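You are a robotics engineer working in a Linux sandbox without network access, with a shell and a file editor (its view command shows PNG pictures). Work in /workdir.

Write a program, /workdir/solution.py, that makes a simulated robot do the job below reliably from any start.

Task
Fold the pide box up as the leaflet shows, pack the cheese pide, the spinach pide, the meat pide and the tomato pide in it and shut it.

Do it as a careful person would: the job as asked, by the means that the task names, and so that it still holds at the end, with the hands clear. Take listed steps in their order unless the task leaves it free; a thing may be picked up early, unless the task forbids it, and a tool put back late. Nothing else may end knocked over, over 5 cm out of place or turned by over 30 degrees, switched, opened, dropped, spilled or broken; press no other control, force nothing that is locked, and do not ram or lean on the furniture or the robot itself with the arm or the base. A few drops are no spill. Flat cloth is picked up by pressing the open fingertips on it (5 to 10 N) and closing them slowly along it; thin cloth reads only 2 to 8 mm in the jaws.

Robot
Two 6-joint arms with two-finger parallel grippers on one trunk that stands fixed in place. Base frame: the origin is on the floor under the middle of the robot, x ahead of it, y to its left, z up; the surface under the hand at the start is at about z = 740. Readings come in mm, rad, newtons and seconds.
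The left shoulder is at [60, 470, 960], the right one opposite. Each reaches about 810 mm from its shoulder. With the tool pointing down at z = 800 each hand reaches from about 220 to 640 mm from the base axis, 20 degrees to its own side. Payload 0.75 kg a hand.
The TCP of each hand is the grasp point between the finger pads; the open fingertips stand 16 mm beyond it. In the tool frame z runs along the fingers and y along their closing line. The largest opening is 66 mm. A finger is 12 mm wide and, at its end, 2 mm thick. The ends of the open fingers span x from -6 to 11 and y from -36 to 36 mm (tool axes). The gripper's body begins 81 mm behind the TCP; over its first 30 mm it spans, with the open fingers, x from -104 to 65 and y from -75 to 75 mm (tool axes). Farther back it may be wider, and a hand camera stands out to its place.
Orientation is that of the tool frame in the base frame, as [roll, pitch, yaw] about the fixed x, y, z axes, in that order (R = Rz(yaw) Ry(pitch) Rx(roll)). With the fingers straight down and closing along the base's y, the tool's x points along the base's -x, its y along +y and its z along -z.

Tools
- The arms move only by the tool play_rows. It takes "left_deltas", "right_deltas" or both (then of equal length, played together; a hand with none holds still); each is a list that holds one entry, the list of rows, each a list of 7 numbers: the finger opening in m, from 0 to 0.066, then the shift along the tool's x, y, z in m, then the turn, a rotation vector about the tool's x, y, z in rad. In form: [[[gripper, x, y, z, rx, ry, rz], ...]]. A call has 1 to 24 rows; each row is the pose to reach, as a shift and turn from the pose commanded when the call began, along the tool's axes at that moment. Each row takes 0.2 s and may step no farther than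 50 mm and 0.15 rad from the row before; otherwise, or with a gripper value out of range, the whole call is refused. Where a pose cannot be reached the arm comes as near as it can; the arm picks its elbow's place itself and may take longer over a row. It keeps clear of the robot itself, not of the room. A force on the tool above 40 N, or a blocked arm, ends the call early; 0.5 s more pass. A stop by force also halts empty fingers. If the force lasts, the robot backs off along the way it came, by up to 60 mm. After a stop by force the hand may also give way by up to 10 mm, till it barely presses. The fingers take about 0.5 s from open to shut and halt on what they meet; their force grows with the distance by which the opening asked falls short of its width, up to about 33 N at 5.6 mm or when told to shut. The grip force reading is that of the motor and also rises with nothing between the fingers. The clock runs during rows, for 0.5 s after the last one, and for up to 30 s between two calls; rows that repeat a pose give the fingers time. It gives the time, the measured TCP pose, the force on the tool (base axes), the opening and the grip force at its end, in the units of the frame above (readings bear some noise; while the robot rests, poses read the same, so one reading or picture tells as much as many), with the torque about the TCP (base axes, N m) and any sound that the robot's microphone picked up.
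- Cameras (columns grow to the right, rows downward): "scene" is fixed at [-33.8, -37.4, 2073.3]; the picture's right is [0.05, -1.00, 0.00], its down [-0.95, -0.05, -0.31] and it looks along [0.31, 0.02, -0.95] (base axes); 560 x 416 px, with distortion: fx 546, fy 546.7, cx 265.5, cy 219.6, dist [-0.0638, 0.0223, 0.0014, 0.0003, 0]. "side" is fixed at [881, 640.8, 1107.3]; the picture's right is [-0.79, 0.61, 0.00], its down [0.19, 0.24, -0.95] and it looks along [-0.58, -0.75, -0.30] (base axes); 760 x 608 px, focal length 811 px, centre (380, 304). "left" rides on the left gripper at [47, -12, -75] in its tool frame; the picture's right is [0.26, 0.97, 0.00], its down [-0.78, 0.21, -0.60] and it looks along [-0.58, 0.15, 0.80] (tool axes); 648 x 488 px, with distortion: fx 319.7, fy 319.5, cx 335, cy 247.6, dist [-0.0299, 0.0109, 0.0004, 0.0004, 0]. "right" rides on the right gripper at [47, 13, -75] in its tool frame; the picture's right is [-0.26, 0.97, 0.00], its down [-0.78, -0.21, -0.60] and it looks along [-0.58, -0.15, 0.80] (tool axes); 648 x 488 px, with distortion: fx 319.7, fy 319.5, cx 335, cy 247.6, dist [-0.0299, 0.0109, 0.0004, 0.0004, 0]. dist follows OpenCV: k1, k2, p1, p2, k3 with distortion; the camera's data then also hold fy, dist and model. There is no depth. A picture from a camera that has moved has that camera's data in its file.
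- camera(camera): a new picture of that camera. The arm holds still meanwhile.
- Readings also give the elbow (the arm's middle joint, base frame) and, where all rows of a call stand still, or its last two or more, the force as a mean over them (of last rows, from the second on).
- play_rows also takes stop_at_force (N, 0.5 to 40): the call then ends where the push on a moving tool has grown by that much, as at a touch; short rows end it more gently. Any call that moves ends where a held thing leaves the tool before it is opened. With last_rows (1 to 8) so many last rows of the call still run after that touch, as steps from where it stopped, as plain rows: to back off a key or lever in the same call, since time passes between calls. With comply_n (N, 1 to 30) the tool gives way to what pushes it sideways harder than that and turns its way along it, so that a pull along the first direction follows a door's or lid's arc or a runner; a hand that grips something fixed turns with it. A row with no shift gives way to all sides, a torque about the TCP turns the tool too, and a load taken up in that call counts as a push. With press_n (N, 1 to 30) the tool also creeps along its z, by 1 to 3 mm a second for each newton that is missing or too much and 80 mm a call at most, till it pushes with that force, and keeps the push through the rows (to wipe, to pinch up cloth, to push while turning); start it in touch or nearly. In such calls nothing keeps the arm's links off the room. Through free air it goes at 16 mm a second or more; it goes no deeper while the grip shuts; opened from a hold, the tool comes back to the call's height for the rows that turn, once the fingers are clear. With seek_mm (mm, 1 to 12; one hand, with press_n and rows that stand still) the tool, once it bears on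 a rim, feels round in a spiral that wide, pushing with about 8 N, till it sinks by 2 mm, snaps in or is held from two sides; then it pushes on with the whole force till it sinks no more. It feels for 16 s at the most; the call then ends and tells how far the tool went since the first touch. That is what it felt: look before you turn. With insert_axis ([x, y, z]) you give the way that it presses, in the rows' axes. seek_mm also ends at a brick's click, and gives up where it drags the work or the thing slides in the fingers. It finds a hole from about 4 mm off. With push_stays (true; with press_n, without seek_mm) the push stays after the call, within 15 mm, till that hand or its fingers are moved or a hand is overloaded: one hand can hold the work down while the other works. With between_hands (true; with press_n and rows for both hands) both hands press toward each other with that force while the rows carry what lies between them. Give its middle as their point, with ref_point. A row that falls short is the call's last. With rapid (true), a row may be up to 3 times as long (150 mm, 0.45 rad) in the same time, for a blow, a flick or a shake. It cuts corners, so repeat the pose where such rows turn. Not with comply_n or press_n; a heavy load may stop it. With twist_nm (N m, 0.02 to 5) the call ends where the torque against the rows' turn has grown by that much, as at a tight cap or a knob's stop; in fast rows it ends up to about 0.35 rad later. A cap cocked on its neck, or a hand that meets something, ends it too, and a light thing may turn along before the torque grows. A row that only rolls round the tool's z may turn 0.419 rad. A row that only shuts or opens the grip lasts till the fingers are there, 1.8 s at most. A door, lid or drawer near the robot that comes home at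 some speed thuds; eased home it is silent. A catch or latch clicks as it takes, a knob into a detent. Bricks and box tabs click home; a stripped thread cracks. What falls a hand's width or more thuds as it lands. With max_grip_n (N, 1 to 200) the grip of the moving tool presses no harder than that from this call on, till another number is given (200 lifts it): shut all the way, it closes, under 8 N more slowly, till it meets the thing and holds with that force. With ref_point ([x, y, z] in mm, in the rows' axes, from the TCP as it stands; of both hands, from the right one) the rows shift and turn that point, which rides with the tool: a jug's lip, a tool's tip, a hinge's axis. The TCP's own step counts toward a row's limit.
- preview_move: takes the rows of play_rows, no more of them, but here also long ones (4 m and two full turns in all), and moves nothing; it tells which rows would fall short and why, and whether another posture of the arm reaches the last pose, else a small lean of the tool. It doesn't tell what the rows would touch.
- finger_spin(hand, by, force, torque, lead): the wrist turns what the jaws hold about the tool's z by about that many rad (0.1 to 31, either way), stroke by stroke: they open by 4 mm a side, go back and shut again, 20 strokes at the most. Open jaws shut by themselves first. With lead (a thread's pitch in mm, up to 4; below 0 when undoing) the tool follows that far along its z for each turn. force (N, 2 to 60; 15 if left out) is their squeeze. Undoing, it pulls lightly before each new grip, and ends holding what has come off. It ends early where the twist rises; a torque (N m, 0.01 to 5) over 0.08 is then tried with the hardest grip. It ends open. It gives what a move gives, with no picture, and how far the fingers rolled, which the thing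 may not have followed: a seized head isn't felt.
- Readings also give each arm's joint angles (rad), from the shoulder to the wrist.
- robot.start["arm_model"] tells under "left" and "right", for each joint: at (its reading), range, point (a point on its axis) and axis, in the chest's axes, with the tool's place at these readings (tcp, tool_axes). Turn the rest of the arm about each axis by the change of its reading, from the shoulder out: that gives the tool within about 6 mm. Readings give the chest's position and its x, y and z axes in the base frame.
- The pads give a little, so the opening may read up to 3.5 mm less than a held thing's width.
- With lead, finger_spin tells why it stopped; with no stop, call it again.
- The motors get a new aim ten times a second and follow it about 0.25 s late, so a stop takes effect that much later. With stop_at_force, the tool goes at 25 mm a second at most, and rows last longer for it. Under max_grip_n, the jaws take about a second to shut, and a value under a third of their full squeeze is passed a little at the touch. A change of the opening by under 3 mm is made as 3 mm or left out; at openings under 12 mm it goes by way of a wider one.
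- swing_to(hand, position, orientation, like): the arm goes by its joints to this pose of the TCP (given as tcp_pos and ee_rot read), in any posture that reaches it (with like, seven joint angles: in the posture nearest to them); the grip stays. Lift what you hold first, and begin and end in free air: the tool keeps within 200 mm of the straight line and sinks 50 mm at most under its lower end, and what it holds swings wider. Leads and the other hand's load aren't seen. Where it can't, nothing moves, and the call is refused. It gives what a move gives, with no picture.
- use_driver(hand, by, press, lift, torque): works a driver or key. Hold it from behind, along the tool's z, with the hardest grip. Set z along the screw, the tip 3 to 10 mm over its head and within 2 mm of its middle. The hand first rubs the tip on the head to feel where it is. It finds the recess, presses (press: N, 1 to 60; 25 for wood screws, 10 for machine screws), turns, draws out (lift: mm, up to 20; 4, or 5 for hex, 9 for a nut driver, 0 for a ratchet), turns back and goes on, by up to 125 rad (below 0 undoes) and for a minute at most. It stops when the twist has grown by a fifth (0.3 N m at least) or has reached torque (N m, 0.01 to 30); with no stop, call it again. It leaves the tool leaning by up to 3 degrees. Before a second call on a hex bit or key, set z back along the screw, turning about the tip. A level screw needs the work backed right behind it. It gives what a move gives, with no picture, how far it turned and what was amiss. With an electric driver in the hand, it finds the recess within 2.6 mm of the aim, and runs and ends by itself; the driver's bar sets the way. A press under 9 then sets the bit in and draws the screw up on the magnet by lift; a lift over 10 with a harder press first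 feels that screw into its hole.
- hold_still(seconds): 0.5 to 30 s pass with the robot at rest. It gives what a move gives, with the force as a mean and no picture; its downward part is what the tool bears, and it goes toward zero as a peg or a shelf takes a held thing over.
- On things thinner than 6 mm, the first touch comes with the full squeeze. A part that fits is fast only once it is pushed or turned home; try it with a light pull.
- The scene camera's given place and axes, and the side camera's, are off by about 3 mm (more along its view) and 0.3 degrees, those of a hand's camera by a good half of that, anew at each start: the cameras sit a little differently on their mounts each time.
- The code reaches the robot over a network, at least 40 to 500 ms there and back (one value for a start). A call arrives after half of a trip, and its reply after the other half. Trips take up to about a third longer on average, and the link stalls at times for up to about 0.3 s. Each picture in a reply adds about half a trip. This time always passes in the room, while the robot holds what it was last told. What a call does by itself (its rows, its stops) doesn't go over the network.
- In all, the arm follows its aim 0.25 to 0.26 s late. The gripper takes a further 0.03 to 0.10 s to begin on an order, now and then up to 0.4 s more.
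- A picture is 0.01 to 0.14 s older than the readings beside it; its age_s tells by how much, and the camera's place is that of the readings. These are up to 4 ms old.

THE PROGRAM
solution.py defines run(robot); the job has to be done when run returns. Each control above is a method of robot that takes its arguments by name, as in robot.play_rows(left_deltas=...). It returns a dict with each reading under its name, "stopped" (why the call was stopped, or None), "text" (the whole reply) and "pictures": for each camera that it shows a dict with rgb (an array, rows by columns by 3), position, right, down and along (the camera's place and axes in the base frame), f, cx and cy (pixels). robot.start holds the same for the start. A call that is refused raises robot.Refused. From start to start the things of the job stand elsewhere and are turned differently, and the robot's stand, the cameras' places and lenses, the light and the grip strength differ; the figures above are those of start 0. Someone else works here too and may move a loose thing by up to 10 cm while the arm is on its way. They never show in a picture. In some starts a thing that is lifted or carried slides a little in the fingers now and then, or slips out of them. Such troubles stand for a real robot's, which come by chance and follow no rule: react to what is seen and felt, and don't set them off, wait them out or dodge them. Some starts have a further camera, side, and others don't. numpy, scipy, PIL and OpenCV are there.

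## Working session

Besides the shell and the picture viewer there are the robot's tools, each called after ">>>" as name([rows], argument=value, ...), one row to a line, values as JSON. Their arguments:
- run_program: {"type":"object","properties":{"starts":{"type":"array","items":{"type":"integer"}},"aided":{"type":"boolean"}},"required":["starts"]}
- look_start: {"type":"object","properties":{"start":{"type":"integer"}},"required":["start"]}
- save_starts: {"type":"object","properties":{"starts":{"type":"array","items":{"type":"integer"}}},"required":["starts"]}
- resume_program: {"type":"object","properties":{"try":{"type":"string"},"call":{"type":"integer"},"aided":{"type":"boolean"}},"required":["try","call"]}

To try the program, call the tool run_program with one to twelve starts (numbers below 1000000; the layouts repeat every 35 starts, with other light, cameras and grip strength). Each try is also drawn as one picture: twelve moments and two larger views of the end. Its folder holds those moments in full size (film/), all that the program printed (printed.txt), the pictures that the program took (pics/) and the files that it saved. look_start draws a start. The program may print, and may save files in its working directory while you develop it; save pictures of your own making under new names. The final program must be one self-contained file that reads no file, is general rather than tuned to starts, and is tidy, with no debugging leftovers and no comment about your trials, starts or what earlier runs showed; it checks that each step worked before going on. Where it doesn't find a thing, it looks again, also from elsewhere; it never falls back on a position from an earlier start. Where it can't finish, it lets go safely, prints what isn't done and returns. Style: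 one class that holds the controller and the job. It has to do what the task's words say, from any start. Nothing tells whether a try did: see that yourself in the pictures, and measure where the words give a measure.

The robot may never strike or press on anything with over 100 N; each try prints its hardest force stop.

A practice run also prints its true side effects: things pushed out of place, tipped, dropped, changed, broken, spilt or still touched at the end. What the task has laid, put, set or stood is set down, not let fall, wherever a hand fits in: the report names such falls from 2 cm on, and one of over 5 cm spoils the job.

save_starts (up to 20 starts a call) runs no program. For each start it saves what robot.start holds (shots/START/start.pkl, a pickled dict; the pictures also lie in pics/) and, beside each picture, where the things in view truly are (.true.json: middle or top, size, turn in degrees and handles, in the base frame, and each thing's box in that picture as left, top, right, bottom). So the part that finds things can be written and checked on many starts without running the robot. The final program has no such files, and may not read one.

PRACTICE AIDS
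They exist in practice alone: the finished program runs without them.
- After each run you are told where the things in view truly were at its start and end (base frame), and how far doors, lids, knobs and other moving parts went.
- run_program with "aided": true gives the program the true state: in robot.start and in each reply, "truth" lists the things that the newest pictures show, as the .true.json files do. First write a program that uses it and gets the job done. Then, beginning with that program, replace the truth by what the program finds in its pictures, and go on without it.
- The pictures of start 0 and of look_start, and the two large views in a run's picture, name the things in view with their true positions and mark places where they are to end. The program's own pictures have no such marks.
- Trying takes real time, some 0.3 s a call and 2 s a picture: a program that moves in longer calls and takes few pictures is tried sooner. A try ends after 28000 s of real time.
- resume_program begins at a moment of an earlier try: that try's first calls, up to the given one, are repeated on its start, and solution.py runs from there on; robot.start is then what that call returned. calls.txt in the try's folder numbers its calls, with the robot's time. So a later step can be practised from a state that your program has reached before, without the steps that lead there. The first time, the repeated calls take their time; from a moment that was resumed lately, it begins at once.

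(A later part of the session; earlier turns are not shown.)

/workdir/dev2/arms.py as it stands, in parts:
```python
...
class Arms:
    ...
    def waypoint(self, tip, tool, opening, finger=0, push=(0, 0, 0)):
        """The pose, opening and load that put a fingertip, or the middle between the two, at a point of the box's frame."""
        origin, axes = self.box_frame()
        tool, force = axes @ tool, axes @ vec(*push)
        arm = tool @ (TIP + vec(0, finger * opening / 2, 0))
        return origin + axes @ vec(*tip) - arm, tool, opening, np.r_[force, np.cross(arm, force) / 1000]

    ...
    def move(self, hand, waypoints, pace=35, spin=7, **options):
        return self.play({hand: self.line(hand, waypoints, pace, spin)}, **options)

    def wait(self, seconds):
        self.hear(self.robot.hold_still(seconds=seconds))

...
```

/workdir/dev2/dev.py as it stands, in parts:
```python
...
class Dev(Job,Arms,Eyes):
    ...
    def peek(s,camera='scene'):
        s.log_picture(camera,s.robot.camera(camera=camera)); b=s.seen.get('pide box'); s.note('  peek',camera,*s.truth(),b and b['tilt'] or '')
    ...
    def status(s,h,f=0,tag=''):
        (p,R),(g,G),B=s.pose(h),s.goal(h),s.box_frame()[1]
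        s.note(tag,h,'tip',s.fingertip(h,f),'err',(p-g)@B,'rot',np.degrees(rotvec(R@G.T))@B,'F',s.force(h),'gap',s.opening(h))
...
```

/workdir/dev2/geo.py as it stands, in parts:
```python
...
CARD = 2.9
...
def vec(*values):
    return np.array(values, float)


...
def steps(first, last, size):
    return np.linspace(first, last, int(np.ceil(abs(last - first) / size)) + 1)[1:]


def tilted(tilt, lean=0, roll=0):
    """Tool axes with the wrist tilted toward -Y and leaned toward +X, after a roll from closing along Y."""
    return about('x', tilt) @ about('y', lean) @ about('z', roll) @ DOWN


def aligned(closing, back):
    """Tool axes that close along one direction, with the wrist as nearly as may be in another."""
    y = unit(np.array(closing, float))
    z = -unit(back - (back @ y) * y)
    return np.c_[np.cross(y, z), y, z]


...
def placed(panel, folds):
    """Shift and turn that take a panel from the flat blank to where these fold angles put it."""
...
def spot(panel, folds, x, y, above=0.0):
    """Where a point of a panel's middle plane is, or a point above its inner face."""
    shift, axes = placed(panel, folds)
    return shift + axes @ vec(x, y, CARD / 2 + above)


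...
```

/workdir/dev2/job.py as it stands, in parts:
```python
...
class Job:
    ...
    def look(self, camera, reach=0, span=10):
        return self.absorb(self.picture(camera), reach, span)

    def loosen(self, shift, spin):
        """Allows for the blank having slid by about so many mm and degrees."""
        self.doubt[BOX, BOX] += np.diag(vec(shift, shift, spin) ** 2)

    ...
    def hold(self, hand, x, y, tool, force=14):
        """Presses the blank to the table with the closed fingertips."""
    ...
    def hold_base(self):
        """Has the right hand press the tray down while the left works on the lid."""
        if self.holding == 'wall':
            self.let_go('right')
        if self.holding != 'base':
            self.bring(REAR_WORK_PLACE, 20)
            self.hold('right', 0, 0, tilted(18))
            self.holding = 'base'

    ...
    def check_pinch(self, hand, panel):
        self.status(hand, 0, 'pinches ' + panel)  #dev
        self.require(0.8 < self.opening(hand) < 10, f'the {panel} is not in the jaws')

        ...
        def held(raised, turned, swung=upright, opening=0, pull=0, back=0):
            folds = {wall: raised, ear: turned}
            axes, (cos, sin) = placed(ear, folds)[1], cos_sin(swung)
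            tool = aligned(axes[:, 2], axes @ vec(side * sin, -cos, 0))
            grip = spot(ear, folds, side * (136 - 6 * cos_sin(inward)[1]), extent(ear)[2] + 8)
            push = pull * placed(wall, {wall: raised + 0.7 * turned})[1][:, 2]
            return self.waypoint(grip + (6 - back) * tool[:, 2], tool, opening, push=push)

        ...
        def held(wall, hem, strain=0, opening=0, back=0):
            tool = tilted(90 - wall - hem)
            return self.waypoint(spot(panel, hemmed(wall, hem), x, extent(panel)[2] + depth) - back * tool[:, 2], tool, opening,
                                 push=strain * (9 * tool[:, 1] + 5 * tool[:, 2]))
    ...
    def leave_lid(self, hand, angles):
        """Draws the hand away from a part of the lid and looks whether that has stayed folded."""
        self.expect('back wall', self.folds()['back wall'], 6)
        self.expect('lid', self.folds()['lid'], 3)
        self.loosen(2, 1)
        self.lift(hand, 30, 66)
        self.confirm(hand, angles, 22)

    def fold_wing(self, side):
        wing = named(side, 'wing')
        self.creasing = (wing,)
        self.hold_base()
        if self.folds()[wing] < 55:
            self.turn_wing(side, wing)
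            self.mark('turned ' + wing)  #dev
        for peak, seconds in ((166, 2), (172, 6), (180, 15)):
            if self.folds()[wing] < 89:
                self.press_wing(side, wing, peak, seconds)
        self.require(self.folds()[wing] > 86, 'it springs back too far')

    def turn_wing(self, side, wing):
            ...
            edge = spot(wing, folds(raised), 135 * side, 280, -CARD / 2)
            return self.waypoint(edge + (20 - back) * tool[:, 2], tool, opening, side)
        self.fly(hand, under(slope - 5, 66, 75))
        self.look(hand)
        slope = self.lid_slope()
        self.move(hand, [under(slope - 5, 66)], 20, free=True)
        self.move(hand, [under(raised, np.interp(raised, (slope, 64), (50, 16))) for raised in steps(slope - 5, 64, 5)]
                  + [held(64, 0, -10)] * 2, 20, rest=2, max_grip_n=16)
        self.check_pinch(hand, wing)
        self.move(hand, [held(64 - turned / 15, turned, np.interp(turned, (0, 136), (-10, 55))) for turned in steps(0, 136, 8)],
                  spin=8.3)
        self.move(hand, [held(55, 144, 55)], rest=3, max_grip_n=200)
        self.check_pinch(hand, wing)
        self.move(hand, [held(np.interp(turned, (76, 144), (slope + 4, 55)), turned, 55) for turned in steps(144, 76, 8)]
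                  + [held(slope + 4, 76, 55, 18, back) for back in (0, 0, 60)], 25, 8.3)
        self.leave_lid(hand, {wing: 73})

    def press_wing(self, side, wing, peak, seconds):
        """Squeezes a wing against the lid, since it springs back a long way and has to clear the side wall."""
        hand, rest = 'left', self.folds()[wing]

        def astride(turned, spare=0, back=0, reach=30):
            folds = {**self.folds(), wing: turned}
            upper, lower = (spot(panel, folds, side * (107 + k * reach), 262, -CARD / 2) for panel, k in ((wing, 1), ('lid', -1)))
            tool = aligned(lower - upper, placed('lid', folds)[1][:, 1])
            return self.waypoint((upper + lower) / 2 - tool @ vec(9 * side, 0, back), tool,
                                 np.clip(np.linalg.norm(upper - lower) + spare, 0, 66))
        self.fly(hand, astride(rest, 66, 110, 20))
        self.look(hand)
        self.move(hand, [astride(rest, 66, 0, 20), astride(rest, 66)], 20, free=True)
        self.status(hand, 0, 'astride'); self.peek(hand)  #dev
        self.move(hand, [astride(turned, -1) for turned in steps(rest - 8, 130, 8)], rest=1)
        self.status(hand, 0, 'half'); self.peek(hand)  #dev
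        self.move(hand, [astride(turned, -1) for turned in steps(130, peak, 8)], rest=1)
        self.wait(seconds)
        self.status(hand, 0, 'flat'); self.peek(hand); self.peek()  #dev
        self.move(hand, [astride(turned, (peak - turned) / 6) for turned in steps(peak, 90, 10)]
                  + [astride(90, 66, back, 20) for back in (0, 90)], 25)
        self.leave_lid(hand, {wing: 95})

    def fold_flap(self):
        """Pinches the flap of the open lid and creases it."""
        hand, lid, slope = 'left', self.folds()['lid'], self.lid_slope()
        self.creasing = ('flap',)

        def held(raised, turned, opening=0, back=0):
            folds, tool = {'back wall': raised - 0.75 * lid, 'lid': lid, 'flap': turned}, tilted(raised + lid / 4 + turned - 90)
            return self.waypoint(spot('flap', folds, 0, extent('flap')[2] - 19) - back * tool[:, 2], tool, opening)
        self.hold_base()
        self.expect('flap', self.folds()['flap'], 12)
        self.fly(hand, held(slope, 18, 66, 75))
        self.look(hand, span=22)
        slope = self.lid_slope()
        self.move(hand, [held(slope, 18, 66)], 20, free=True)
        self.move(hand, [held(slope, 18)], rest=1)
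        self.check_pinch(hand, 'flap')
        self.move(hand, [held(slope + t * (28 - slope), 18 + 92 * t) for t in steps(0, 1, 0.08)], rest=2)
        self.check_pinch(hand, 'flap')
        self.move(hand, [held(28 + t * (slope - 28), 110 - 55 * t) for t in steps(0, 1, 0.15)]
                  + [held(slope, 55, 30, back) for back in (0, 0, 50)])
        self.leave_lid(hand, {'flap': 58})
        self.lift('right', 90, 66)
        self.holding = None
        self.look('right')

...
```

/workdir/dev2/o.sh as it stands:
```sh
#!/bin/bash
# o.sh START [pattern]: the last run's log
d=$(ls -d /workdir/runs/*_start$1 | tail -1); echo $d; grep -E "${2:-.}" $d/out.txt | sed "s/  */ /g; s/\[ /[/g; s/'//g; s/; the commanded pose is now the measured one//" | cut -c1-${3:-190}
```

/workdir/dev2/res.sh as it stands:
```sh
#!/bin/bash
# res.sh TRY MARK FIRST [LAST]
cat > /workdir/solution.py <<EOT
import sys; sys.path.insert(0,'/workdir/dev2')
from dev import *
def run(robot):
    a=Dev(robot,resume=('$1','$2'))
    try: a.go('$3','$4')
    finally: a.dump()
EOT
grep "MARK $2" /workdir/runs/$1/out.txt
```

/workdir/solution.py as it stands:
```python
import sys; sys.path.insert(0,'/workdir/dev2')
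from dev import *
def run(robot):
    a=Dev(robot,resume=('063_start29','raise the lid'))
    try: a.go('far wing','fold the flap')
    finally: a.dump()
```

```bash
cd /workdir/dev2; ./o.sh 29 . 330 | sed 's/FW[0-9]* WT[0-9]* IW[0-9]* //g; s/ns[0-9]* nfe[0-9]* //g; s/fs[0-9]* ffe[0-9]* //g'
```

```text
/workdir/runs/065_start29
[228 444s] see left ok 45/8 tip [123. 232.3 178.5] moved [-0.9 0.2 1. ] box [331.6 -14.5 -0.4] err [3.3 1.9 0.4] BW41 LID2 FLAP20 nbe87 fbe83 | true BW40 FLAP22 ns90 nbe86 fs89 fbe84
[230 449s] pinches far wing left tip [138. 164.9 153.7] err [2. 1.9 -3.3] rot [-0.1 0.5 0.5] F [2.9 -0.1 1.6] gap 2.2
[233 460s] pinches far wing left tip [87.4 177.8 151.6] err [-0.7 1.3 -1.1] rot [-1. 0.6 1.1] F [0.1 -0.7 -0.2] gap 2.5
[233 460s] CHECK left reach 0.61 line [26, 35, 522, 557]
[234 463s] CHECK left reach 0.62 line [26, 35, 522, 559, 514]
[236 465s] judge [np.int64(180), np.int64(43)]
[236 465s] see left ok 160/0 tip [103.3 198.1 188.5] moved [0.3 -0.5 0.3] box [331.1 -14. -0.5] err [2.8 1.1 -0.1] BW40 LID3 FLAP20 nbe87 fbe83 fw75 | true BW40 ns90 nbe86 fbe84 fw75
[236 465s] MARK turned far wing 236
[236 465s] CHECK left reach 0.55 line [26, 35, 526, 571]
[238 472s] see left ok 56/3 tip [106.9 301.4 189.5] moved [0.2 0.1 -0.8] box [331.7 -14.7 -0.2] err [3.4 0.4 0.2] BW40 LID2 FLAP20 nbe87 fbe83 fw75 | true BW40 FLAP3 ns90 nbe86 fs89 fbe84 fw75
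[239 475s] astride left tip [101.7 215.4 122.7] err [-0.4 1.6 0.5] rot [-0. 0.1 -0.2] F [3.8 -0.3 -0.8] gap 65.9
[240 475s] peek left [328.4 -15.3 -0.5] BW40 LID2 FLAP4 ns90 nbe86 fs89 fw75 
[241 478s] half left tip [94.6 215.4 124.9] err [3.3 2.4 1.9] rot [-0.1 -0.3 1.1] F [7.7 -0.3 -1.2] gap 27.0
[242 478s] peek left [327.4 -14.7 0.3] BW42 LID2 FLAP4 ns90 nbe86 fs89 fw117 
[243 480s] !! stopped in row 6 (left hand): the held thing left the tool []
[246 485s] flat left tip [90.8 219. 120.9] err [4. 2.7 1.6] rot [-0. -0.4 1. ] F [4. 0.3 -0.4] gap 10.4
[247 485s] peek left [327.3 -14.8 0.5] BW40 LID2 FLAP4 ns90 fw155 
[248 485s] peek scene [327.3 -14.8 0.5] BW40 LID2 FLAP4 ns90 fw155 
[251 490s] judge [np.int64(84), np.int64(64)]
[251 490s] see left ok 68/2 tip [110.6 280.8 216.7] moved [6. -1.7 -0.3] box [330.7 -14.9 0.8] err [3.5 -0.1 0.3] BW42 FLAP20 nbe87 fbe83 fw90 | true BW41 FLAP4 ns90 nbe86 fs89 fbe84 fw90
[251 490s] MARK fold the far wing 251
[254 502s] see left ok 92/0 tip [-123.2 234.9 184. ] moved [0.1 1.3 1.2] box [331.3 -16.9 0.8] err [3.7 -2. 0.3] BW43 LID-2 FLAP20 nbe83 fbe83 fw90 | true BW41 nbe86 fs89 fbe84
[254 502s] CHECK left stand 6 line [26, 35, 522, 549]
[256 507s] pinches near wing left tip [-137.6 161. 154.1] err [-1.5 -2.1 -2.9] rot [0.4 -0. -0.6] F [-1.5 -1.4 0. ] gap 2.2
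[259 518s] pinches near wing left tip [-83.9 177.1 151.8] err [4.3 0.6 -1.1] rot [-0.1 -0.6 -0.3] F [3.8 -0.3 1.1] gap 2.5
[262 524s] judge [np.int64(227), np.int64(120)]
[262 524s] see left ok 207/0 tip [-125.9 179.5 226.9] moved [0.5 -4.1 -0. ] box [330.8 -13.6 0.7] err [2.7 1.3 0.2] BW41 LID3 FLAP20 nbe83 nw74 fbe83 fw91 | true BW40 FLAP-4 ns89 nbe85 nw75 fs89 fbe84
[262 524s] MARK turned near wing 262
[264 528s] see left ok 320/7 tip [-108.1 293.2 195. ] moved [-1.2 1.4 -0.5] box [331. -14.9 0.7] err [2.8 0.1 0.3] BW40 LID4 FLAP20 nbe82 nw74 fbe83 fw91 | true BW40 FLAP-4 ns89 nbe85 nw75 fs89 fbe84
[265 531s] astride left tip [-103.2 209.7 128.5] err [-1.1 -1.1 3.5] rot [-0.3 -0.6 -0.1] F [-2.1 0.4 -0.4] gap 65.9
[266 531s] peek left [328.8 -16.3 0.4] BW45 LID3 FLAP-13 ns89 nbe86 nw75 fs89 
[267 534s] half left tip [-92.9 207.6 126.7] err [-1.7 -2.6 0.9] rot [-0.1 -0. -0.8] F [-7.1 1.2 1.3] gap 27.7
[268 534s] peek left [331.2 -17.3 -1. ] BW44 LID3 FLAP-12 ns89 nbe86 nw122 fs89 
[269 537s] !! stopped in row 6 (left hand): the held thing left the tool []
[272 542s] flat left tip [-87.8 211.8 123.3] err [-1.1 -1.6 0.9] rot [-0.5 0.4 -0.3] F [-0.2 0.4 1.4] gap 10.1
[273 542s] peek left [332.1 -17.5 -1.7] BW42 LID2 FLAP-9 ns89 nbe86 nw152 fs89 
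[274 542s] peek scene [332.1 -17.5 -1.7] BW42 LID2 FLAP-9 ns89 nbe86 nw152 fs89 
[277 547s] judge [np.int64(267), np.int64(250)]
[277 547s] see left ok 251/2 tip [-117.2 275.8 214.8] moved [-15.2 -0.9 0. ] box [334.5 -18.5 -1.6] err [2.4 -0.9 0.1] BW40 LID3 FLAP20 nbe82 nw92 fbe83 fw91 | true BW41 FLAP-9 ns89 nbe85 nw86 fs89 fbe85
[277 547s] MARK fold the near wing 277
[279 551s] see left ok 110/13 tip [-0.2 287.5 228.6] moved [-2.2 -0.5 0.3] box [335.2 -18.3 -1.8] err [3.1 -0.7 -0.1] BW40 LID3 FLAP16 nbe82 nw92 fbe83 fw90 | true BW41 FLAP-9 ns89 nbe85 fbe85
[281 554s] pinches flap left tip [-1.1 249.6 160.8] err [-1.1 -2.4 -1.5] rot [-0.5 0.2 0. ] F [-2.5 -3.3 0.3] gap 2.2
[282 558s] pinches flap left tip [0. 258.8 116.8] err [0.2 1.6 2.2] rot [0.4 0.3 0.4] F [-6.4 9.7 4.9] gap 2.2
[285 562s] judge [np.int64(66), np.int64(-59)]
[285 562s] see left ok 46/0 tip [-1.3 229.7 244.9] moved [-1.7 0.2 0.1] box [334.7 -18.5 -2.4] err [2.7 -0.8 -0.2] BW40 LID2 FLAP55 nbe82 nw92 fbe83 fw90 | true BW40 LID2 FLAP55 ns89 nbe85 fs89 fbe84
[287 566s] see right ok 76/0 tip [-3. -3.5 92.1] moved [-0.9 -3.9 0.9] box [335.5 -14.9 -2.1] err [3.6 3. 0. ] BW41 LID2 FLAP55 nbe82 nw92 fbe83 fw90 | true BW40 LID2 FLAP55 ns89 nbe85 fs89 fbe84
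[287 566s] MARK fold the flap 287
[287 566s] MARK end 287
```

```bash
cd /workdir/dev2; python - <<'EOF'
s=open('job.py').read()
a=s.index("    def press_wing(self"); b=s.index("    def fold_flap(self):")
new='''    def press_wing(self, side, wing, gap, seconds):
        """Squeezes a wing against the lid, since it springs back a long way and has to clear the side wall."""
        hand, rest = 'left', self.folds()[wing]

        def astride(turned, opening=None, back=0, reach=None):
            folds, reach = {**self.folds(), wing: turned}, reach or np.interp(turned, (90, 160), (29, 36))
            upper, lower = (spot(panel, folds, side * (107 + k * reach), 262, -CARD / 2) for panel, k in ((wing, 1), ('lid', -1)))
            tool = aligned(lower - upper, placed('lid', folds)[1][:, 1])
            return self.waypoint((upper + lower) / 2 - tool @ vec(9 * side, 0, back), tool,
                                 opening or np.interp(turned, (120, 160), (0.92, 0.7)) * np.linalg.norm(upper - lower))
        self.fly(hand, astride(rest, 66, 95, 20))
        self.look(hand)
        self.move(hand, [astride(rest, 66, 0, 20), astride(rest, 66)], 20, free=True)
        self.status(hand, 0, 'astride'); self.peek(hand)  #dev
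        self.move(hand, [astride(turned) for turned in steps(rest - 8, 130, 8)], rest=1)
        self.status(hand, 0, 'half'); self.peek(hand)  #dev
        self.move(hand, [astride(turned) for turned in steps(130, 150, 8)] + [astride(160, gap)], rest=1)
        self.wait(seconds)
        self.status(hand, 0, 'flat'); self.peek(hand)  #dev
        self.move(hand, [astride(turned, gap + 0.8 * (160 - turned)) for turned in steps(160, 90, 10)]
                  + [astride(90, 66, back, 20) for back in (0, 90)], 25)
        self.loosen(2, 1.5)
        self.leave_lid(hand, {wing: 92})

'''
s=s[:a]+new+s[b:]
s=s.replace('''        for peak, seconds in ((166, 2), (172, 6), (180, 15)):
            if self.folds()[wing] < 89:
                self.press_wing(side, wing, peak, seconds)''','''        for gap, seconds in ((10, 3), (7, 5), (3, 15)):
            if self.folds()[wing] < 89:
                self.press_wing(side, wing, gap, seconds)''')
s=s.replace("self.hold('right', 0, 0, tilted(18))","self.hold('right', 0, 0, tilted(18), 20)")
s=s.replace("self.move(hand, [held(55, 144, 55)], rest=3, max_grip_n=200)\n        self.check_pinch(hand, wing)\n        self.move(hand, [held(np.interp(turned, (76, 144), (slope + 4, 55)), turned, 55) for turned in steps(144, 76, 8)]\n                  + [held(slope + 4, 76, 55, 18, back) for back in (0, 0, 60)], 25, 8.3)\n        self.leave_lid(hand, {wing: 73})",
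"self.check_pinch(hand, wing)\n        self.move(hand, [held(np.interp(turned, (72, 136), (slope + 4, 55)), turned, 50) for turned in steps(136, 72, 8)]\n                  + [held(slope + 4, 72, 50, 18, back) for back in (0, 0, 60)], 25, 8.3, max_grip_n=200)\n        self.leave_lid(hand, {wing: 70})")
s=s.replace("np.interp(turned, (0, 136), (-10, 55))","np.interp(turned, (0, 136), (-10, 50))")
open('job.py','w').write(s)
EOF
./res.sh 063_start29 'raise the lid' 'far wing' 'shut'
```

```text
[226 442s] MARK raise the lid 226
```

>>> resume_program(try="063_start29", call=226, aided=true)

```text
start 29: the program ran to its end; ended at 883 s after 233 calls; force stops 0; side effects: none; picture: runs/066_start29/film.png
truly, at the start (base frame, mm): pide box middle [402.0, -2.0, 741.0], turned 18.0 degrees; cheese pide middle [594.0, 255.0, 763.0], turned -82.0 degrees; pide box inside top [401.0, 0.0, 743.0], turned 18.0 degrees; spinach pide middle [608.0, 102.0, 762.0], turned -87.0 degrees; meat pide middle [621.0, -52.0, 762.0], turned -83.0 degrees; tomato pide middle [635.0, -205.0, 763.0], turned -88.0 degrees; pide box inner wall middle [452.0, -159.0, 741.0], turned to -0.0 degrees (shut 90.0, open 0.0); pide box wall top middle [444.0, -134.0, 741.0], turned to -0.0 degrees (shut 90.0, open 0.0); pide box front wall middle [435.0, -108.0, 741.0], turned to -0.0 degrees (shut 90.0, open 0.0); pide box left front ear middle [307.0, -150.0, 741.0], turned to -0.0 degrees (shut 90.0, open 0.0); pide box right front ear middle [565.0, -68.0, 741.0], turned to -0.0 degrees (shut 90.0, open 0.0); pide box left side middle [273.0, -43.0, 741.0], turned to 0.0 degrees (shut 90.0, open 0.0); pide box lid middle [336.0, 204.0, 741.0], turned to 0.0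 degrees (shut 90.0, open 0.0); pide box back wall middle [368.0, 104.0, 741.0], turned to -0.0 degrees (shut 90.0, open 0.0); pide box left lid wing middle [216.0, 169.0, 741.0], turned to 0.0 degrees (shut 90.0, open 0.0); pide box left back ear middle [239.0, 62.0, 741.0], turned to 0.0 degrees (shut 90.0, open 0.0)
truly, at the end (base frame, mm): pide box middle [335.0, -19.0, 741.0], turned -2.0 degrees; cheese pide middle [408.0, -26.0, 754.0], turned -95.0 degrees; pide box inside top [335.0, -18.0, 743.0], turned -2.0 degrees; spinach pide middle [262.0, -16.0, 753.0], turned -94.0 degrees; meat pide middle [367.0, -10.0, 753.0], turned -94.0 degrees; tomato pide middle [317.0, -15.0, 754.0], turned -92.0 degrees; pide box wall top middle [331.0, -103.0, 790.0], turned to 89.5 degrees (shut 90.0, open 0.0); pide box front wall middle [331.0, -106.0, 766.0], turned to 89.4 degrees (shut 90.0, open 0.0); pide box inner wall middle [332.0, -99.0, 766.0], turned to 90.8 degrees (shut 90.0, open 0.0); pide box lid flap middle [332.0, -95.0, 771.0], turned to 86.3 degrees (shut 90.0, open 0.0); mosaic lamp shade middle [470.0, 750.0, 799.0], turned -90.0 degrees; pide box lid middle [335.0, -12.0, 790.0], turned to 92.2 degrees (shut 90.0, open 0.0); pide box left back ear middle [253.0, 67.0, 766.0], turned to 89.4 degrees (shut 90.0, open 0.0); pide box left lid wing middle [231.0, -12.0, 772.0], turned to 101.1 degrees (shut 90.0, open 0.0); pide box left side middle [223.0, -15.0, 766.0], turned to 89.3 degrees (shut 90.0, open 0.0)
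truly, parts that move: pide box inner wall turns from 90 (shut) to 0 (open) degrees: -0 at the start, -0 to 101.3 on the way, 90.8 at the end; pide box wall top turns from 90 (shut) to 0 (open) degrees: -0 at the start, -0 to 89.7 on the way, 89.5 at the end; pide box front wall turns from 90 (shut) to 0 (open) degrees: -0 at the start, -0 to 90.6 on the way, 89.4 at the end; pide box left front ear turns from 90 (shut) to 0 (open) degrees: -0 at the start, -0 to 89.6 on the way, 89.6 at the end; pide box right front ear turns from 90 (shut) to 0 (open) degrees: -0 at the start, -0 to 89.6 on the way, 89.6 at the end; pide box left side turns from 90 (shut) to 0 (open) degrees: 0 at the start, 0 to 89.5 on the way, 89.3 at the end; pide box lid turns from 90 (shut) to 0 (open) degrees: 0 at the start, 0 to 92.2 on the way, 92.2 at the end; pide box back wall turns from 90 (shut) to 0 (open) degrees: -0 at the start, -0 to 90.5 on the way, 87.4 at the end
The box is folded, packed and shut.
```

```bash
cd /workdir/dev2; cat > o.sh <<'EOF'
#!/bin/bash
# o.sh START [pattern] [width]: the last run's log
d=$(ls -d /workdir/runs/*_start$1 | tail -1); echo $d; grep -E "${2:-.}" $d/out.txt | sed "s/  */ /g; s/\[ /[/g; s/'//g; s/; the commanded pose is now the measured one//; s/np.int64//g" | sed -E 's/FW(89|90) WT[0-9]+ IW[0-9]+ //g; s/ (ns|fs|nfe|ffe)(89|90|91)//g' | cut -c1-${3:-190}
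EOF
./o.sh 29 . 200 | grep -v -E "CHECK|settle|swept"
```

```text
/workdir/runs/066_start29
[228 444s] see left ok 44/8 tip [123. 232.7 178.3] moved [-0.8 0.3 1. ] box [331.6 -14.5 -0.4] err [3.3 1.9 0.4] BW41 LID2 FLAP20 nbe87 fbe83 | true BW40 FLAP22 nbe86 fbe84
[230 449s] pinches far wing left tip [138.1 164.7 154.9] err [2.1 1.7 -2. ] rot [-0.2 0.1 0.1] F [3.5 -1.6 1.4] gap 2.2
[232 458s] pinches far wing left tip [90.6 174.6 153.7] err [0.6 0.4 -0.1] rot [-1. 0.6 0.7] F [1.4 -2.1 1.7] gap 2.9
[235 463s] judge [(198), (51)]
[235 463s] see left ok 180/1 tip [120.6 195.3 210. ] moved [0.9 0.2 0.1] box [331.2 -14.8 -0.4] err [3. 0.8 -0.1] BW40 LID2 FLAP20 nbe88 fbe83 fw68 | true BW40 nbe86 fbe84 fw68
[235 463s] MARK turned far wing 235
[237 469s] see left ok 112/0 tip [107.8 288.3 178. ] moved [0. -1.3 -1.2] box [330.5 -14.1 -0.3] err [2.1 1.3 -0.1] BW42 FLAP20 nbe88 fbe83 fw67 | true BW40 FLAP16 nbe86 fbe84 fw68
[238 471s] astride left tip [102.7 215.2 120.8] err [-1.1 -0.4 0.4] rot [0.2 0.1 0.4] F [4. -0. -0.4] gap 65.9
[239 471s] peek left [328.4 -15.3 -0.3] BW40 LID2 FLAP16 nbe86 fw68 
[240 474s] half left tip [92.9 216.5 124. ] err [4.1 3.5 0.7] rot [-0.2 0.3 1.2] F [7.3 -1. -1.4] gap 24.8
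[241 474s] peek left [326.6 -14.2 1.1] BW41 LID2 FLAP16 fw113 
[242 477s] !! stopped in row 5 (left hand): the held thing left the tool []
[243 478s] !! stopped in row 1 (left hand): the held thing left the tool []
[246 485s] flat left tip [86. 217.6 124.6] err [4.5 1.8 4.5] rot [-0.1 -1.5 0.3] F [5. -0.4 -3.2] gap 9.4
[247 485s] peek left [326. -14.1 1.6] BW43 FLAP16 fw157 
[250 490s] judge [(104), (-36)]
[250 490s] see left ok 106/11 tip [118.7 274.5 211.6] moved [12.9 -9.4 -0.9] box [330.4 -10.5 2.5] err [4.3 3.6 0.9] BW42 FLAP21 nbe88 fbe83 fw87 | true BW42 FLAP16 nbe86 fbe85 fw88
[252 492s] see left ok 97/1 tip [108.3 282.7 190.2] moved [0.7 -1.1 -1.1] box [328.4 -9.1 2.3] err [2.2 5.1 0.7] BW45 LID-3 FLAP21 nbe88 fbe83 fw89 | true BW42 FLAP16 nbe86 fbe85 fw88
[253 494s] astride left tip [102.4 211. 131.1] err [2.2 0.6 5.1] rot [-0.2 -0.3 0.3] F [2.3 0.2 -0.4] gap 65.9
[254 494s] peek left [326.2 -14.1 1.6] BW41 FLAP16 nbe86 fw88 
[255 497s] half left tip [91. 209.5 125.1] err [2.1 0.1 -1.9] rot [-0. -0.3 1.1] F [5.6 -2.1 1.8] gap 26.6
[256 497s] peek left [326.3 -14.2 1.7] BW40 LID2 FLAP16 nbe86 fw130 
[257 499s] !! stopped in row 5 (left hand): the held thing left the tool []
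[258 500s] !! stopped in row 1 (left hand): the held thing left the tool []
[261 509s] flat left tip [81.6 213.6 124.4] err [0.4 1.4 0.6] rot [0.4 -0.9 -0.3] F [2.8 -2.8 -3.5] gap 6.8
[262 509s] peek left [326.7 -14.3 1.8] BW42 FLAP16 fw163 
[265 514s] judge [(92), (71)]
[265 514s] see left ok 102/15 tip [102.3 271.8 214.4] moved [-0.7 -8.5 0.3] box [327.7 -0.4 2.1] err [1.1 14.2 0.3] BW42 LID2 FLAP21 nbe88 fbe83 fw99 | true BW41 FLAP16 nbe86 fbe84 fw103
[265 514s] MARK fold the far wing 265
[269 527s] see left ok 77/0 tip [-126.4 236.8 183.3] moved [-2.1 5.2 -0.9] box [328.5 -4.8 2. ] err [1.9 10.4 0.4] BW39 LID4 FLAP21 nbe91 fbe83 fw99 | true BW41 nbe85 fbe84
[271 532s] pinches near wing left tip [-136.7 161.5 157.6] err [-0.8 -1.5 0.7] rot [-0.3 -0.4 -0.4] F [-0.2 -2.8 -0.2] gap 2.2
[273 541s] pinches near wing left tip [-87.4 173.2 153.8] err [2.6 -1.1 0. ] rot [-0.6 -0.5 -0.8] F [-1.9 1.8 1.2] gap 2.9
[276 546s] judge [(235), (153)]
[276 546s] see left ok 217/1 tip [-129.1 191.7 233.7] moved [-0.2 8.5 1.1] box [329.5 -12.5 2.2] err [2.5 3. 0.6] BW37 LID6 FLAP21 nbe88 nw70 fbe83 fw99 | true BW39 FLAP16 nbe85 nw68 fbe84
[276 546s] MARK turned near wing 276
[278 550s] see left ok 294/5 tip [-107.3 288.2 180.5] moved [-1.6 1.7 -0.9] box [330. -14.1 2.1] err [3. 1.5 0.6] BW38 LID5 FLAP21 nbe88 nw69 fbe83 fw99 | true BW39 FLAP16 nbe85 nw68 fbe84
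[279 553s] lost command left [3.7 -12.5 2.4 -18.4 1.4 28.3]
[279 553s] astride left tip [-100.6 214.6 124.6] err [2.4 -0.6 4.3] rot [-0.8 -1.3 -0. ] F [-1.6 1.6 1.5] gap 65.9
[280 553s] peek left [327. -15.7 1.6] BW41 LID2 FLAP16 nbe85 nw68 
[281 556s] half left tip [-93.2 212.9 119.7] err [-4.2 -0.4 -3. ] rot [0.2 0.5 -1.3] F [-6.2 1.7 2. ] gap 27.0
[282 556s] peek left [328.9 -16.7 0.2] BW41 LID3 FLAP16 nbe85 nw119 
[283 558s] !! stopped in row 5 (left hand): the held thing left the tool []
[286 565s] flat left tip [-82.4 214. 117.6] err [-0.9 -1.9 -2.1] rot [0.1 0.2 -1.1] F [-3.2 0.8 -0.2] gap 10.4
[287 565s] peek left [331.2 -17.3 -1. ] BW41 LID2 FLAP16 nbe85 nw156 
[290 570s] judge [(283), (272)]
[290 570s] see left ok 263/0 tip [-123.7 281.1 210.3] moved [-18.6 -1.5 0.5] box [334.5 -18.4 -0.8] err [2.9 -1.3 0.3] BW38 LID4 FLAP21 nbe88 nw89 fbe83 fw99 | true BW40 FLAP16 nbe85 nw90 fbe84
[292 572s] see left ok 338/8 tip [-104.1 287.2 182.3] moved [-0.6 -0.5 -0.1] box [334.8 -18. -0.8] err [3.3 -0.8 0.3] BW38 LID3 FLAP22 nfe88 nbe85 nw89 fbe83 fw99 | true BW40 FLAP16 nbe85 nw90 fbe84
[293 575s] astride left tip [-96.6 213.3 124.1] err [3.1 -1.3 2.8] rot [-0.4 -1.1 -0.4] F [-2.7 1.4 1.5] gap 65.9
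[294 575s] peek left [331.6 -17.2 -1.1] BW40 FLAP16 nbe85 nw90 
[295 578s] half left tip [-93.1 212.4 121.3] err [-4.2 -1.4 -0.9] rot [-0.1 0.3 -1. ] F [-5.3 0.6 1.1] gap 24.8
[296 578s] peek left [331.9 -17. -1.1] BW40 LID3 FLAP16 nbe85 nw131 
[297 580s] !! stopped in row 5 (left hand): the held thing left the tool []
[300 588s] flat left tip [-81.7 215.1 118.8] err [-0.4 -1.4 -0.4] rot [-0.1 -0. -0.8] F [-1.8 -2.6 -1.8] gap 8.3
[301 588s] peek left [332.7 -17.3 -2. ] BW42 FLAP16 nw168 
[304 593s] judge [(289), (269)]
[304 593s] see left ok 273/2 tip [-109.1 284.2 207.4] moved [-5.7 -0.8 0.1] box [335.9 -19. -1.7] err [3.1 -1.7 0.3] BW38 LID4 FLAP22 nfe88 nbe86 nw89 fbe83 fw99 | true BW40 FLAP16 nbe85 nw102 fbe84
[304 593s] MARK fold the near wing 304
[306 597s] see left ok 157/0 tip [0. 294.4 220.8] moved [-0.4 0.1 0.8] box [336.1 -19.4 -1.7] err [3.5 -1.9 0.3] BW38 LID4 FLAP15 nfe88 nbe86 nw89 fbe83 fw99 | true BW40 FLAP16 nbe85 fbe84
[308 600s] pinches flap left tip [1.1 258.7 155.6] err [1.1 0.4 -0.1] rot [-0.1 0.1 0.1] F [1.4 -0.3 -0.7] gap 2.2
[309 604s] pinches flap left tip [1.1 258.2 117.7] err [1.1 1. 3.2] rot [0.3 -0.1 0.1] F [-5.5 7.9 4. ] gap 2.2
[312 609s] judge [(82), (-59)]
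[312 609s] see left ok 62/0 tip [-0.8 240. 239.7] moved [-1.1 0.7 -0.1] box [335.1 -19.8 -2.2] err [2.9 -1.9 -0.1] BW33 LID6 FLAP55 nfe88 nbe86 nw89 fbe83 fw100 | true BW37 LID2 FLAP56 nbe85 fbe84
[314 612s] see right BAD 42/29 tip [-4.1 2.6 91.6] moved [-0.4 0.1 0.3] box [335.7 -19.6 -2.1] err [3.4 -1.7 0. ] BW33 LID6 FLAP55 nfe88 nbe86 nw89 fbe83 fw100 | true BW37 LID2 FLAP56 nbe85 fbe84
[314 612s] MARK fold the flap 314
[317 616s] pide cheese scene 0.85 floor 752 [596. 255. 8.] in box [250.2 284.6 10.2] err [2. 0. 0.] ([752.0, 774.0], 0)
[317 616s] bare 0.0
[317 616s] grip left 20.0 0.0 0.0 546.2994036044998
[319 622s] pide cheese left 0.68 floor 752 [595. 260. 8.] in box [249. 289.5 10.2] err [1. 5. 0.] ([752.0, 774.0], 0)
[321 624s] pide cheese left 0.56 floor 752 [595. 261. 8.] in box [249. 290.5 10.2] err [1. 6. 0.] ([752.0, 774.0], 0)
[323 625s] pide cheese left 0.50 floor 752 [595. 261. 8.] in box [249. 290.5 10.2] err [1. 6. 0.] ([752.0, 774.0], 0)
[324 627s] lost command left [-3.8 10.9 -17.8 7.1 8.6 -6.6]
[325 628s] lost command left [4.4 -11.6 16.3 -5.5 -11.8 9. ]
[327 630s] at pide left tip [248.8 291.5 14.9] err [-0. 0.9 -1.3] rot [0.2 0.3 0.1] F [-4.6 -0.2 -0.3] gap 58.0
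[328 633s] has pide left tip [249.4 291.2 15. ] err [0.5 0.6 -1.2] rot [0.1 0.2 0.1] F [2.6 -0.5 0.9] gap 36.4
[328 633s] 2.9
[329 635s] lifted left tip [248.7 292. 80. ] err [-0.3 1.4 -2.2] rot [0.2 0.1 0.3] F [-1.5 1.1 -0.7] gap 34.9
[330 635s] peek left [332.2 -17.9 -2.1] WT78 BW37 LID2 FLAP56 nw102 fbe84 fw102 
[330 635s] {name: cheese pide, centre: [594.0, 256.0, 829.0], size: [124.0, 42.0, 22.0], yaw: -82.0, tilt: 0, foot_top_z: [818.0, 840.0]}
[335 647s] set down left tip [31.5 5. 5.8] err [1.4 0.7 -2.3] rot [1. -0. -0.1] F [-2.2 3.2 0.1] gap 35.3
[336 647s] true cheese [31.2 -2.1 14. ] yaw 0 tilt 0 box [332.9 -18.8 -2. ]
[338 650s] see left ok 114/0 tip [30.1 40.5 115.3] moved [-1.1 -3.1 0.9] box [336.7 -18.2 -1.9] err [3.6 0.7 0.1] BW33 LID7 FLAP55 nfe88 nbe86 nw89 fbe83 fw100 | true BW37 LID2 nbe85 fbe84 fw102
[338 650s] pide cheese left 0.75 floor 743 [366.7 -21.2 -2. ] in box [30.1 -2. -0.1] err [2.7 2.8 0. ] ([743.0, 765.0], 0)
[343 664s] nudged right tip [46.8 -2. 8.8] err [-3.1 0. 0.9] rot [-0.1 0.1 0.4] F [-5.3 -7.2 2.1] gap 50.0
[345 667s] see right ok 80/0 tip [42.1 -5.6 113.3] moved [-1.6 -2.6 -0.1] box [338.1 -16. -1.7] err [3.9 2.9 0.2] BW33 LID7 FLAP55 nfe88 nbe86 nw89 fbe83 fw100 | true BW37 nbe85 fbe84 fw102
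[345 667s] pide cheese right 0.90 floor 743 [408.1 -23. -2. ] in box [70.2 -4.9 -0.3] err [3.1 2. 1. ] ([743.0, 765.0], 0)
[345 667s] MARK pack the cheese pide 345
[346 670s] lost command right [-4.6 6.6 -18.4 5.6 9.1 -9.9]
[348 670s] pide spinach scene 0.88 floor 752 [610. 103. 3.] in box [268.1 127.2 4.7] err [2. 1. 0.] ([752.0, 773.0], 0)
[348 670s] bare 0.0
[348 670s] grip left 34.8 10.400000000000004 6.8000000000000025 563.7182866884664
[350 676s] pide spinach left 0.62 floor 752 [609. 108. 4.] in box [267. 132.2 5.7] err [1. 6. 1.] ([752.0, 773.0], 0)
[352 678s] pide spinach left 0.50 floor 752 [609. 108. 4.] in box [267. 132.2 5.7] err [1. 6. 1.] ([752.0, 773.0], 0)
[354 680s] pide spinach left 0.48 floor 752 [608. 109. 4.] in box [266. 133.2 5.7] err [0. 7. 1.] ([752.0, 773.0], 0)
[358 684s] at pide left tip [266.1 136. 20.3] err [0.2 2.8 0.1] rot [0.3 0.1 0.1] F [-6. 1.7 0.9] gap 58.0
[359 688s] has pide left tip [266.7 135.2 20.7] err [0.7 2. 0.5] rot [0.1 -0.2 -0. ] F [0.2 -1.3 -0.1] gap 36.7
[359 688s] 4.1
[360 690s] lifted left tip [266.3 135.5 85.5] err [0.4 2.3 -0.6] rot [0.4 0. -0.1] F [-1.8 1.4 -1.8] gap 36.4
[361 690s] peek left [334. -18.9 -2.1] WT78 IW101 BW37 LID2 FLAP56 fbe84 fw102 
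[361 690s] {name: spinach pide, centre: [607.0, 102.0, 828.0], size: [124.0, 42.0, 21.0], yaw: -87.0, tilt: 0, foot_top_z: [817.0, 838.0]}
[366 701s] set down left tip [-10.6 6.2 12.9] err [-0.6 2. 0.8] rot [0.5 0.1 -0.3] F [-1. 2.3 1.1] gap 36.0
[367 701s] true cheese [70.9 -3.6 14. ] yaw -1 tilt 0 box [334.2 -18.9 -2. ]
[367 701s] true spinach [-9.3 0.6 15. ] yaw -1 tilt 6 box [334.2 -18.9 -2. ]
[369 705s] see left ok 143/0 tip [-31.7 42.2 120.8] moved [0.3 0.7 0.9] box [338.2 -16.8 -1.7] err [4. 2.2 0.3] BW34 LID5 FLAP55 nfe88 nbe86 nw89 fbe83 fw100 | true BW37 LID2 nbe85 nw102 fbe84
[369 705s] pide spinach left 0.79 floor 743 [330.2 -14.8 -3. ] in box [-8.1 1.8 -1.3] err [3.2 4.2 0. ] ([743.0, 764.0], 0)
[371 712s] lost command right [10.9 11.4 14.5 -4.1 -11.7 8.2]
[374 719s] nudged right tip [-48.3 2.7 11.4] err [3.7 0.8 3.5] rot [0.2 -0.2 -0.3] F [2.7 5.7 -1.6] gap 49.7
[376 722s] see right ok 125/0 tip [-44.2 1.7 113.7] moved [-0.5 -0.8 1.2] box [338.9 -15.6 -1.9] err [4.9 3.4 0.1] BW34 LID5 FLAP55 nfe88 nbe86 nw89 fbe83 fw100 | true BW37 nbe85 nw102 fbe84
[376 722s] pide spinach right 0.91 floor 743 [266.9 -12.6 -4. ] in box [-72.1 0.6 -2.1] err [3.9 2.4 0. ] ([743.0, 764.0], 0)
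[376 722s] MARK pack the spinach pide 376
[377 725s] lost command right [-34.9 -2.2 12.4 21.2 -15.1 -37.5]
[379 725s] pide meat scene 0.74 floor 752 [624. -48. 8.] in box [286.1 -22.8 9.9] err [3. 4. 1.] ([752.0, 773.0], 0)
[379 725s] bare 0.0
[379 725s] grip right 36.0 26.0 17.0 575.5458606351531
[381 732s] pide meat right 0.81 floor 752 [623. -49. 9.] in box [285.1 -23.8 10.9] err [2. 3. 2.] ([752.0, 773.0], 0)
[383 733s] pide meat right 0.75 floor 752 [624. -49. 9.] in box [286.1 -23.8 10.9] err [3. 3. 2.] ([752.0, 773.0], 0)
[385 735s] pide meat right 0.74 floor 752 [624. -48. 8.] in box [286.1 -22.8 9.9] err [3. 4. 1.] ([752.0, 773.0], 0)
[389 740s] at pide right tip [288.6 -24.7 23.9] err [2.4 -1.8 -0.6] rot [-0.3 -0.4 -0.3] F [-3.9 -2.7 0.7] gap 58.3
[390 743s] has pide right tip [287.9 -24.5 23.6] err [1.7 -1.6 -0.8] rot [-0.5 -0.3 0. ] F [1.7 2.2 -0.3] gap 37.1
[390 743s] 3.3
[391 746s] lifted right tip [288.5 -23. 91.4] err [2.4 -0.1 0.9] rot [-0.1 -0.3 0.1] F [0.9 0.6 -0.9] gap 37.1
[392 746s] peek right [334. -18.9 -2.1] BW37 FLAP56 fbe84 fw102 
[392 746s] {name: meat pide, centre: [625.0, -49.0, 831.0], size: [124.0, 42.0, 21.0], yaw: -93.0, tilt: 1, foot_top_z: [819.0, 842.0]}
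[397 757s] set down right tip [1.4 6.5 19. ] err [6.2 2.5 2.6] rot [0.2 -0.9 -0.5] F [0.6 1.4 -0.8] gap 36.0
[398 757s] true cheese [71.3 -3.6 14. ] yaw -1 tilt 0 box [333.9 -18.9 -2. ]
[398 757s] true spinach [-71. 1.5 13. ] yaw -2 tilt 0 box [333.9 -18.9 -2. ]
[398 757s] true meat [3.8 9.1 18. ] yaw -12 tilt 7 box [333.9 -18.9 -2. ]
[400 760s] see right ok 103/0 tip [-55.6 -15.1 117.8] moved [0.4 -0.1 1.2] box [338.7 -15.1 -1.8] err [4.8 3.9 0.2] BW34 LID5 FLAP56 nfe88 nbe85 nw89 fbe83 fw100 | true BW37 nbe85 nw102 fbe84
[400 760s] pide meat right 0.84 floor 743 [341.7 -8.1 -13. ] in box [2.8 7.1 -11.2] err [3.7 2.9 0. ] ([743.0, 764.0], 0)
[404 770s] lost command right [-2.6 7.4 -20.6 -8.5 10.7 4.9]
[405 772s] nudged right tip [5.6 5.9 7.9] err [-1.4 -1.1 -0. ] rot [0. 0. 0.2] F [-3.9 -6.5 1.6] gap 50.0
[407 774s] see right ok 95/0 tip [1.9 6. 112.2] moved [0.7 0.1 0.3] box [338.1 -15. -1.9] err [3.8 3.9 0.1] BW34 LID5 FLAP56 nfe88 nbe85 nw89 fbe83 fw100 | true BW37 nbe85 fbe84 fw102
[407 774s] pide meat right 0.85 floor 743 [370.1 -5. -4. ] in box [31.6 11.1 -2.1] err [3.1 4. 0. ] ([743.0, 764.0], 0)
[407 774s] MARK pack the meat pide 407
[410 778s] pide tomato scene 0.69 floor 752 [637. -202. 3.] in box [305. -176.8 4.9] err [2. 3. 1.] ([752.0, 773.0], 0)
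[410 778s] bare 0.0
[410 778s] grip right 34.8 10.400000000000004 6.8000000000000025 562.1551664797851
[412 785s] pide tomato right 0.90 floor 752 [637. -201. 3.] in box [305. -175.8 4.9] err [2. 4. 1.] ([752.0, 773.0], 0)
[414 786s] pide tomato right 0.88 floor 752 [638. -203. 3.] in box [306.1 -177.8 4.9] err [3. 2. 1.] ([752.0, 773.0], 0)
[416 788s] pide tomato right 0.88 floor 752 [638. -202. 3.] in box [306. -176.8 4.9] err [3. 3. 1.] ([752.0, 773.0], 0)
[420 793s] at pide right tip [308.2 -177.6 20.2] err [2.1 -0.8 0. ] rot [0.1 -0.4 -0. ] F [-4.5 -1.7 1. ] gap 58.3
[421 796s] has pide right tip [306.2 -176.9 19.2] err [0.2 -0.1 -1. ] rot [0.1 -0. 0.1] F [1.4 0.4 -2.2] gap 37.8
[421 796s] 3.4
[422 798s] lifted right tip [307.2 -176.7 85.3] err [1.2 0.1 -0.9] rot [-0.2 0.1 0.2] F [-0.7 -0.6 -1.7] gap 37.8
[423 798s] peek right [334.5 -29.3 -0.9] FLAP56 nw102 fbe84 
[423 798s] {name: tomato pide, centre: [636.0, -205.0, 829.0], size: [124.0, 42.0, 21.0], yaw: -87.0, tilt: 0, foot_top_z: [819.0, 840.0]}
[428 811s] set down right tip [-18.7 4. 14.9] err [2.2 -0.1 2.8] rot [0.2 -0.4 -0.1] F [0.6 0.7 -1.3] gap 37.4
[429 811s] true cheese [72.9 -3.5 14. ] yaw -2 tilt 0 box [334.2 -18.9 -2. ]
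[429 811s] true spinach [-71.3 1.5 13. ] yaw -2 tilt 0 box [334.2 -18.9 -2. ]
[429 811s] true meat [32.4 11.1 13. ] yaw -2 tilt 0 box [334.2 -18.9 -2. ]
[429 811s] true tomato [-19.4 5.3 21. ] yaw 0 tilt 9 box [334.2 -18.9 -2. ]
[431 814s] see right ok 90/0 tip [-42.6 -35.7 122.7] moved [0.2 -4.2 1. ] box [338.1 -11.8 -2. ] err [3.9 7.2 0. ] BW35 LID3 FLAP56 nfe88 nbe85 nw100 fbe83 fw100 | true BW37 nbe85 nw102 fbe84
[431 814s] pide tomato right 0.86 floor 743 [319.1 -12.8 -2. ] in box [-19. -1.6 -0. ] err [3.1 1.2 0. ] ([743.0, 764.0], 0)
[431 814s] MARK pack the tomato pide 431
[432 820s] lost command right [-8.6 -1.1 0.8 7.2 -8.6 -15. ]
[434 820s] pide cheese scene 0.78 floor 743 [410.1 -23.8 -4. ] in box [72.4 -9.5 -2. ] err [3.1 1.2 0. ] ([743.0, 765.0], 0)
[434 820s] pide spinach scene 0.92 floor 743 [265.1 -12.8 -4. ] in box [-72.9 -3.5 -2. ] err [3.1 3.2 0. ] ([743.0, 764.0], 0)
[434 820s] pide meat scene 0.80 floor 743 [370.1 -6.8 -4. ] in box [31.8 6.1 -2. ] err [3.1 2.2 0. ] ([743.0, 764.0], 0)
[434 820s] pide tomato scene 0.78 floor 743 [319.1 -12.8 -2. ] in box [-19. -1.6 -0. ] err [3.1 1.2 0. ] ([743.0, 764.0], 0)
[434 820s] MARK see all pides in the tray 434
[440 835s] on wall right tip [-1.4 -81.4 53.6] err [-1.3 0.6 1.6] rot [0. 0. 0.4] F [-4.7 -4.5 17.2] gap 0.0
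[444 849s] lid down left tip [0.6 39.9 69. ] err [0.6 -3.1 -0.2] rot [-0.1 -0.1 0. ] F [1.2 -0.2 1.9] gap 54.4
[445 849s] peek scene [334.6 -18.5 -1.7] FW91 WT78 IW101 BW90 LID66 FLAP55 nbe90 nw102 fbe90 fw102 
[445 849s] MARK lid down 445
[447 855s] flap pushed right tip [-0.2 -67.7 84.3] err [-0.2 -1.8 -2.2] rot [-0.3 0.1 -0.1] F [-0.6 -4.5 -1.3] gap 0.0
[448 855s] peek scene [334.6 -18.5 -1.7] BW85 LID75 FLAP111 nbe89 nw102 fbe89 fw102 
[449 858s] flap in right tip [-0.6 -71.7 52. ] err [-0.6 2.7 1. ] rot [0.1 0.1 0. ] F [0.5 -1.6 0.9] gap 0.0
[449 858s] flap in left tip [0.5 37.7 60.1] err [0.5 -2.5 1.4] rot [-0.4 -0.2 0. ] F [-2. 1.9 7.7] gap 55.4
[450 858s] peek scene [334.9 -18.3 -1.9] BW86 LID82 FLAP108 nbe89 nw102 fbe89 fw102 
[455 876s] pressed right tip [-1.5 -81.6 50.3] err [-1.4 -1. -1.8] rot [-0.1 0.1 -0.1] F [1.4 -0.2 26.4] gap 19.1
[456 876s] peek scene [334.9 -18.5 -2. ] BW87 LID92 FLAP86 nbe89 nw101 fbe89 fw102 
[458 882s] lost command left [-10. 9.6 5.7 -3.9 -14.7 -10.1]
[459 882s] judge [(554), (-135), (515)]
[459 882s] see scene ok 544/5 box [337.3 -17.4 -2.4] err [5.7 39.7 12.5] BW84 LID89 FLAP90 nfe88 nbe82 nw87 fbe83 fw90 | true LID92 FLAP86 nbe89 nw101
[459 882s] MARK shut the lid 459
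[459 882s] MARK end 459
```

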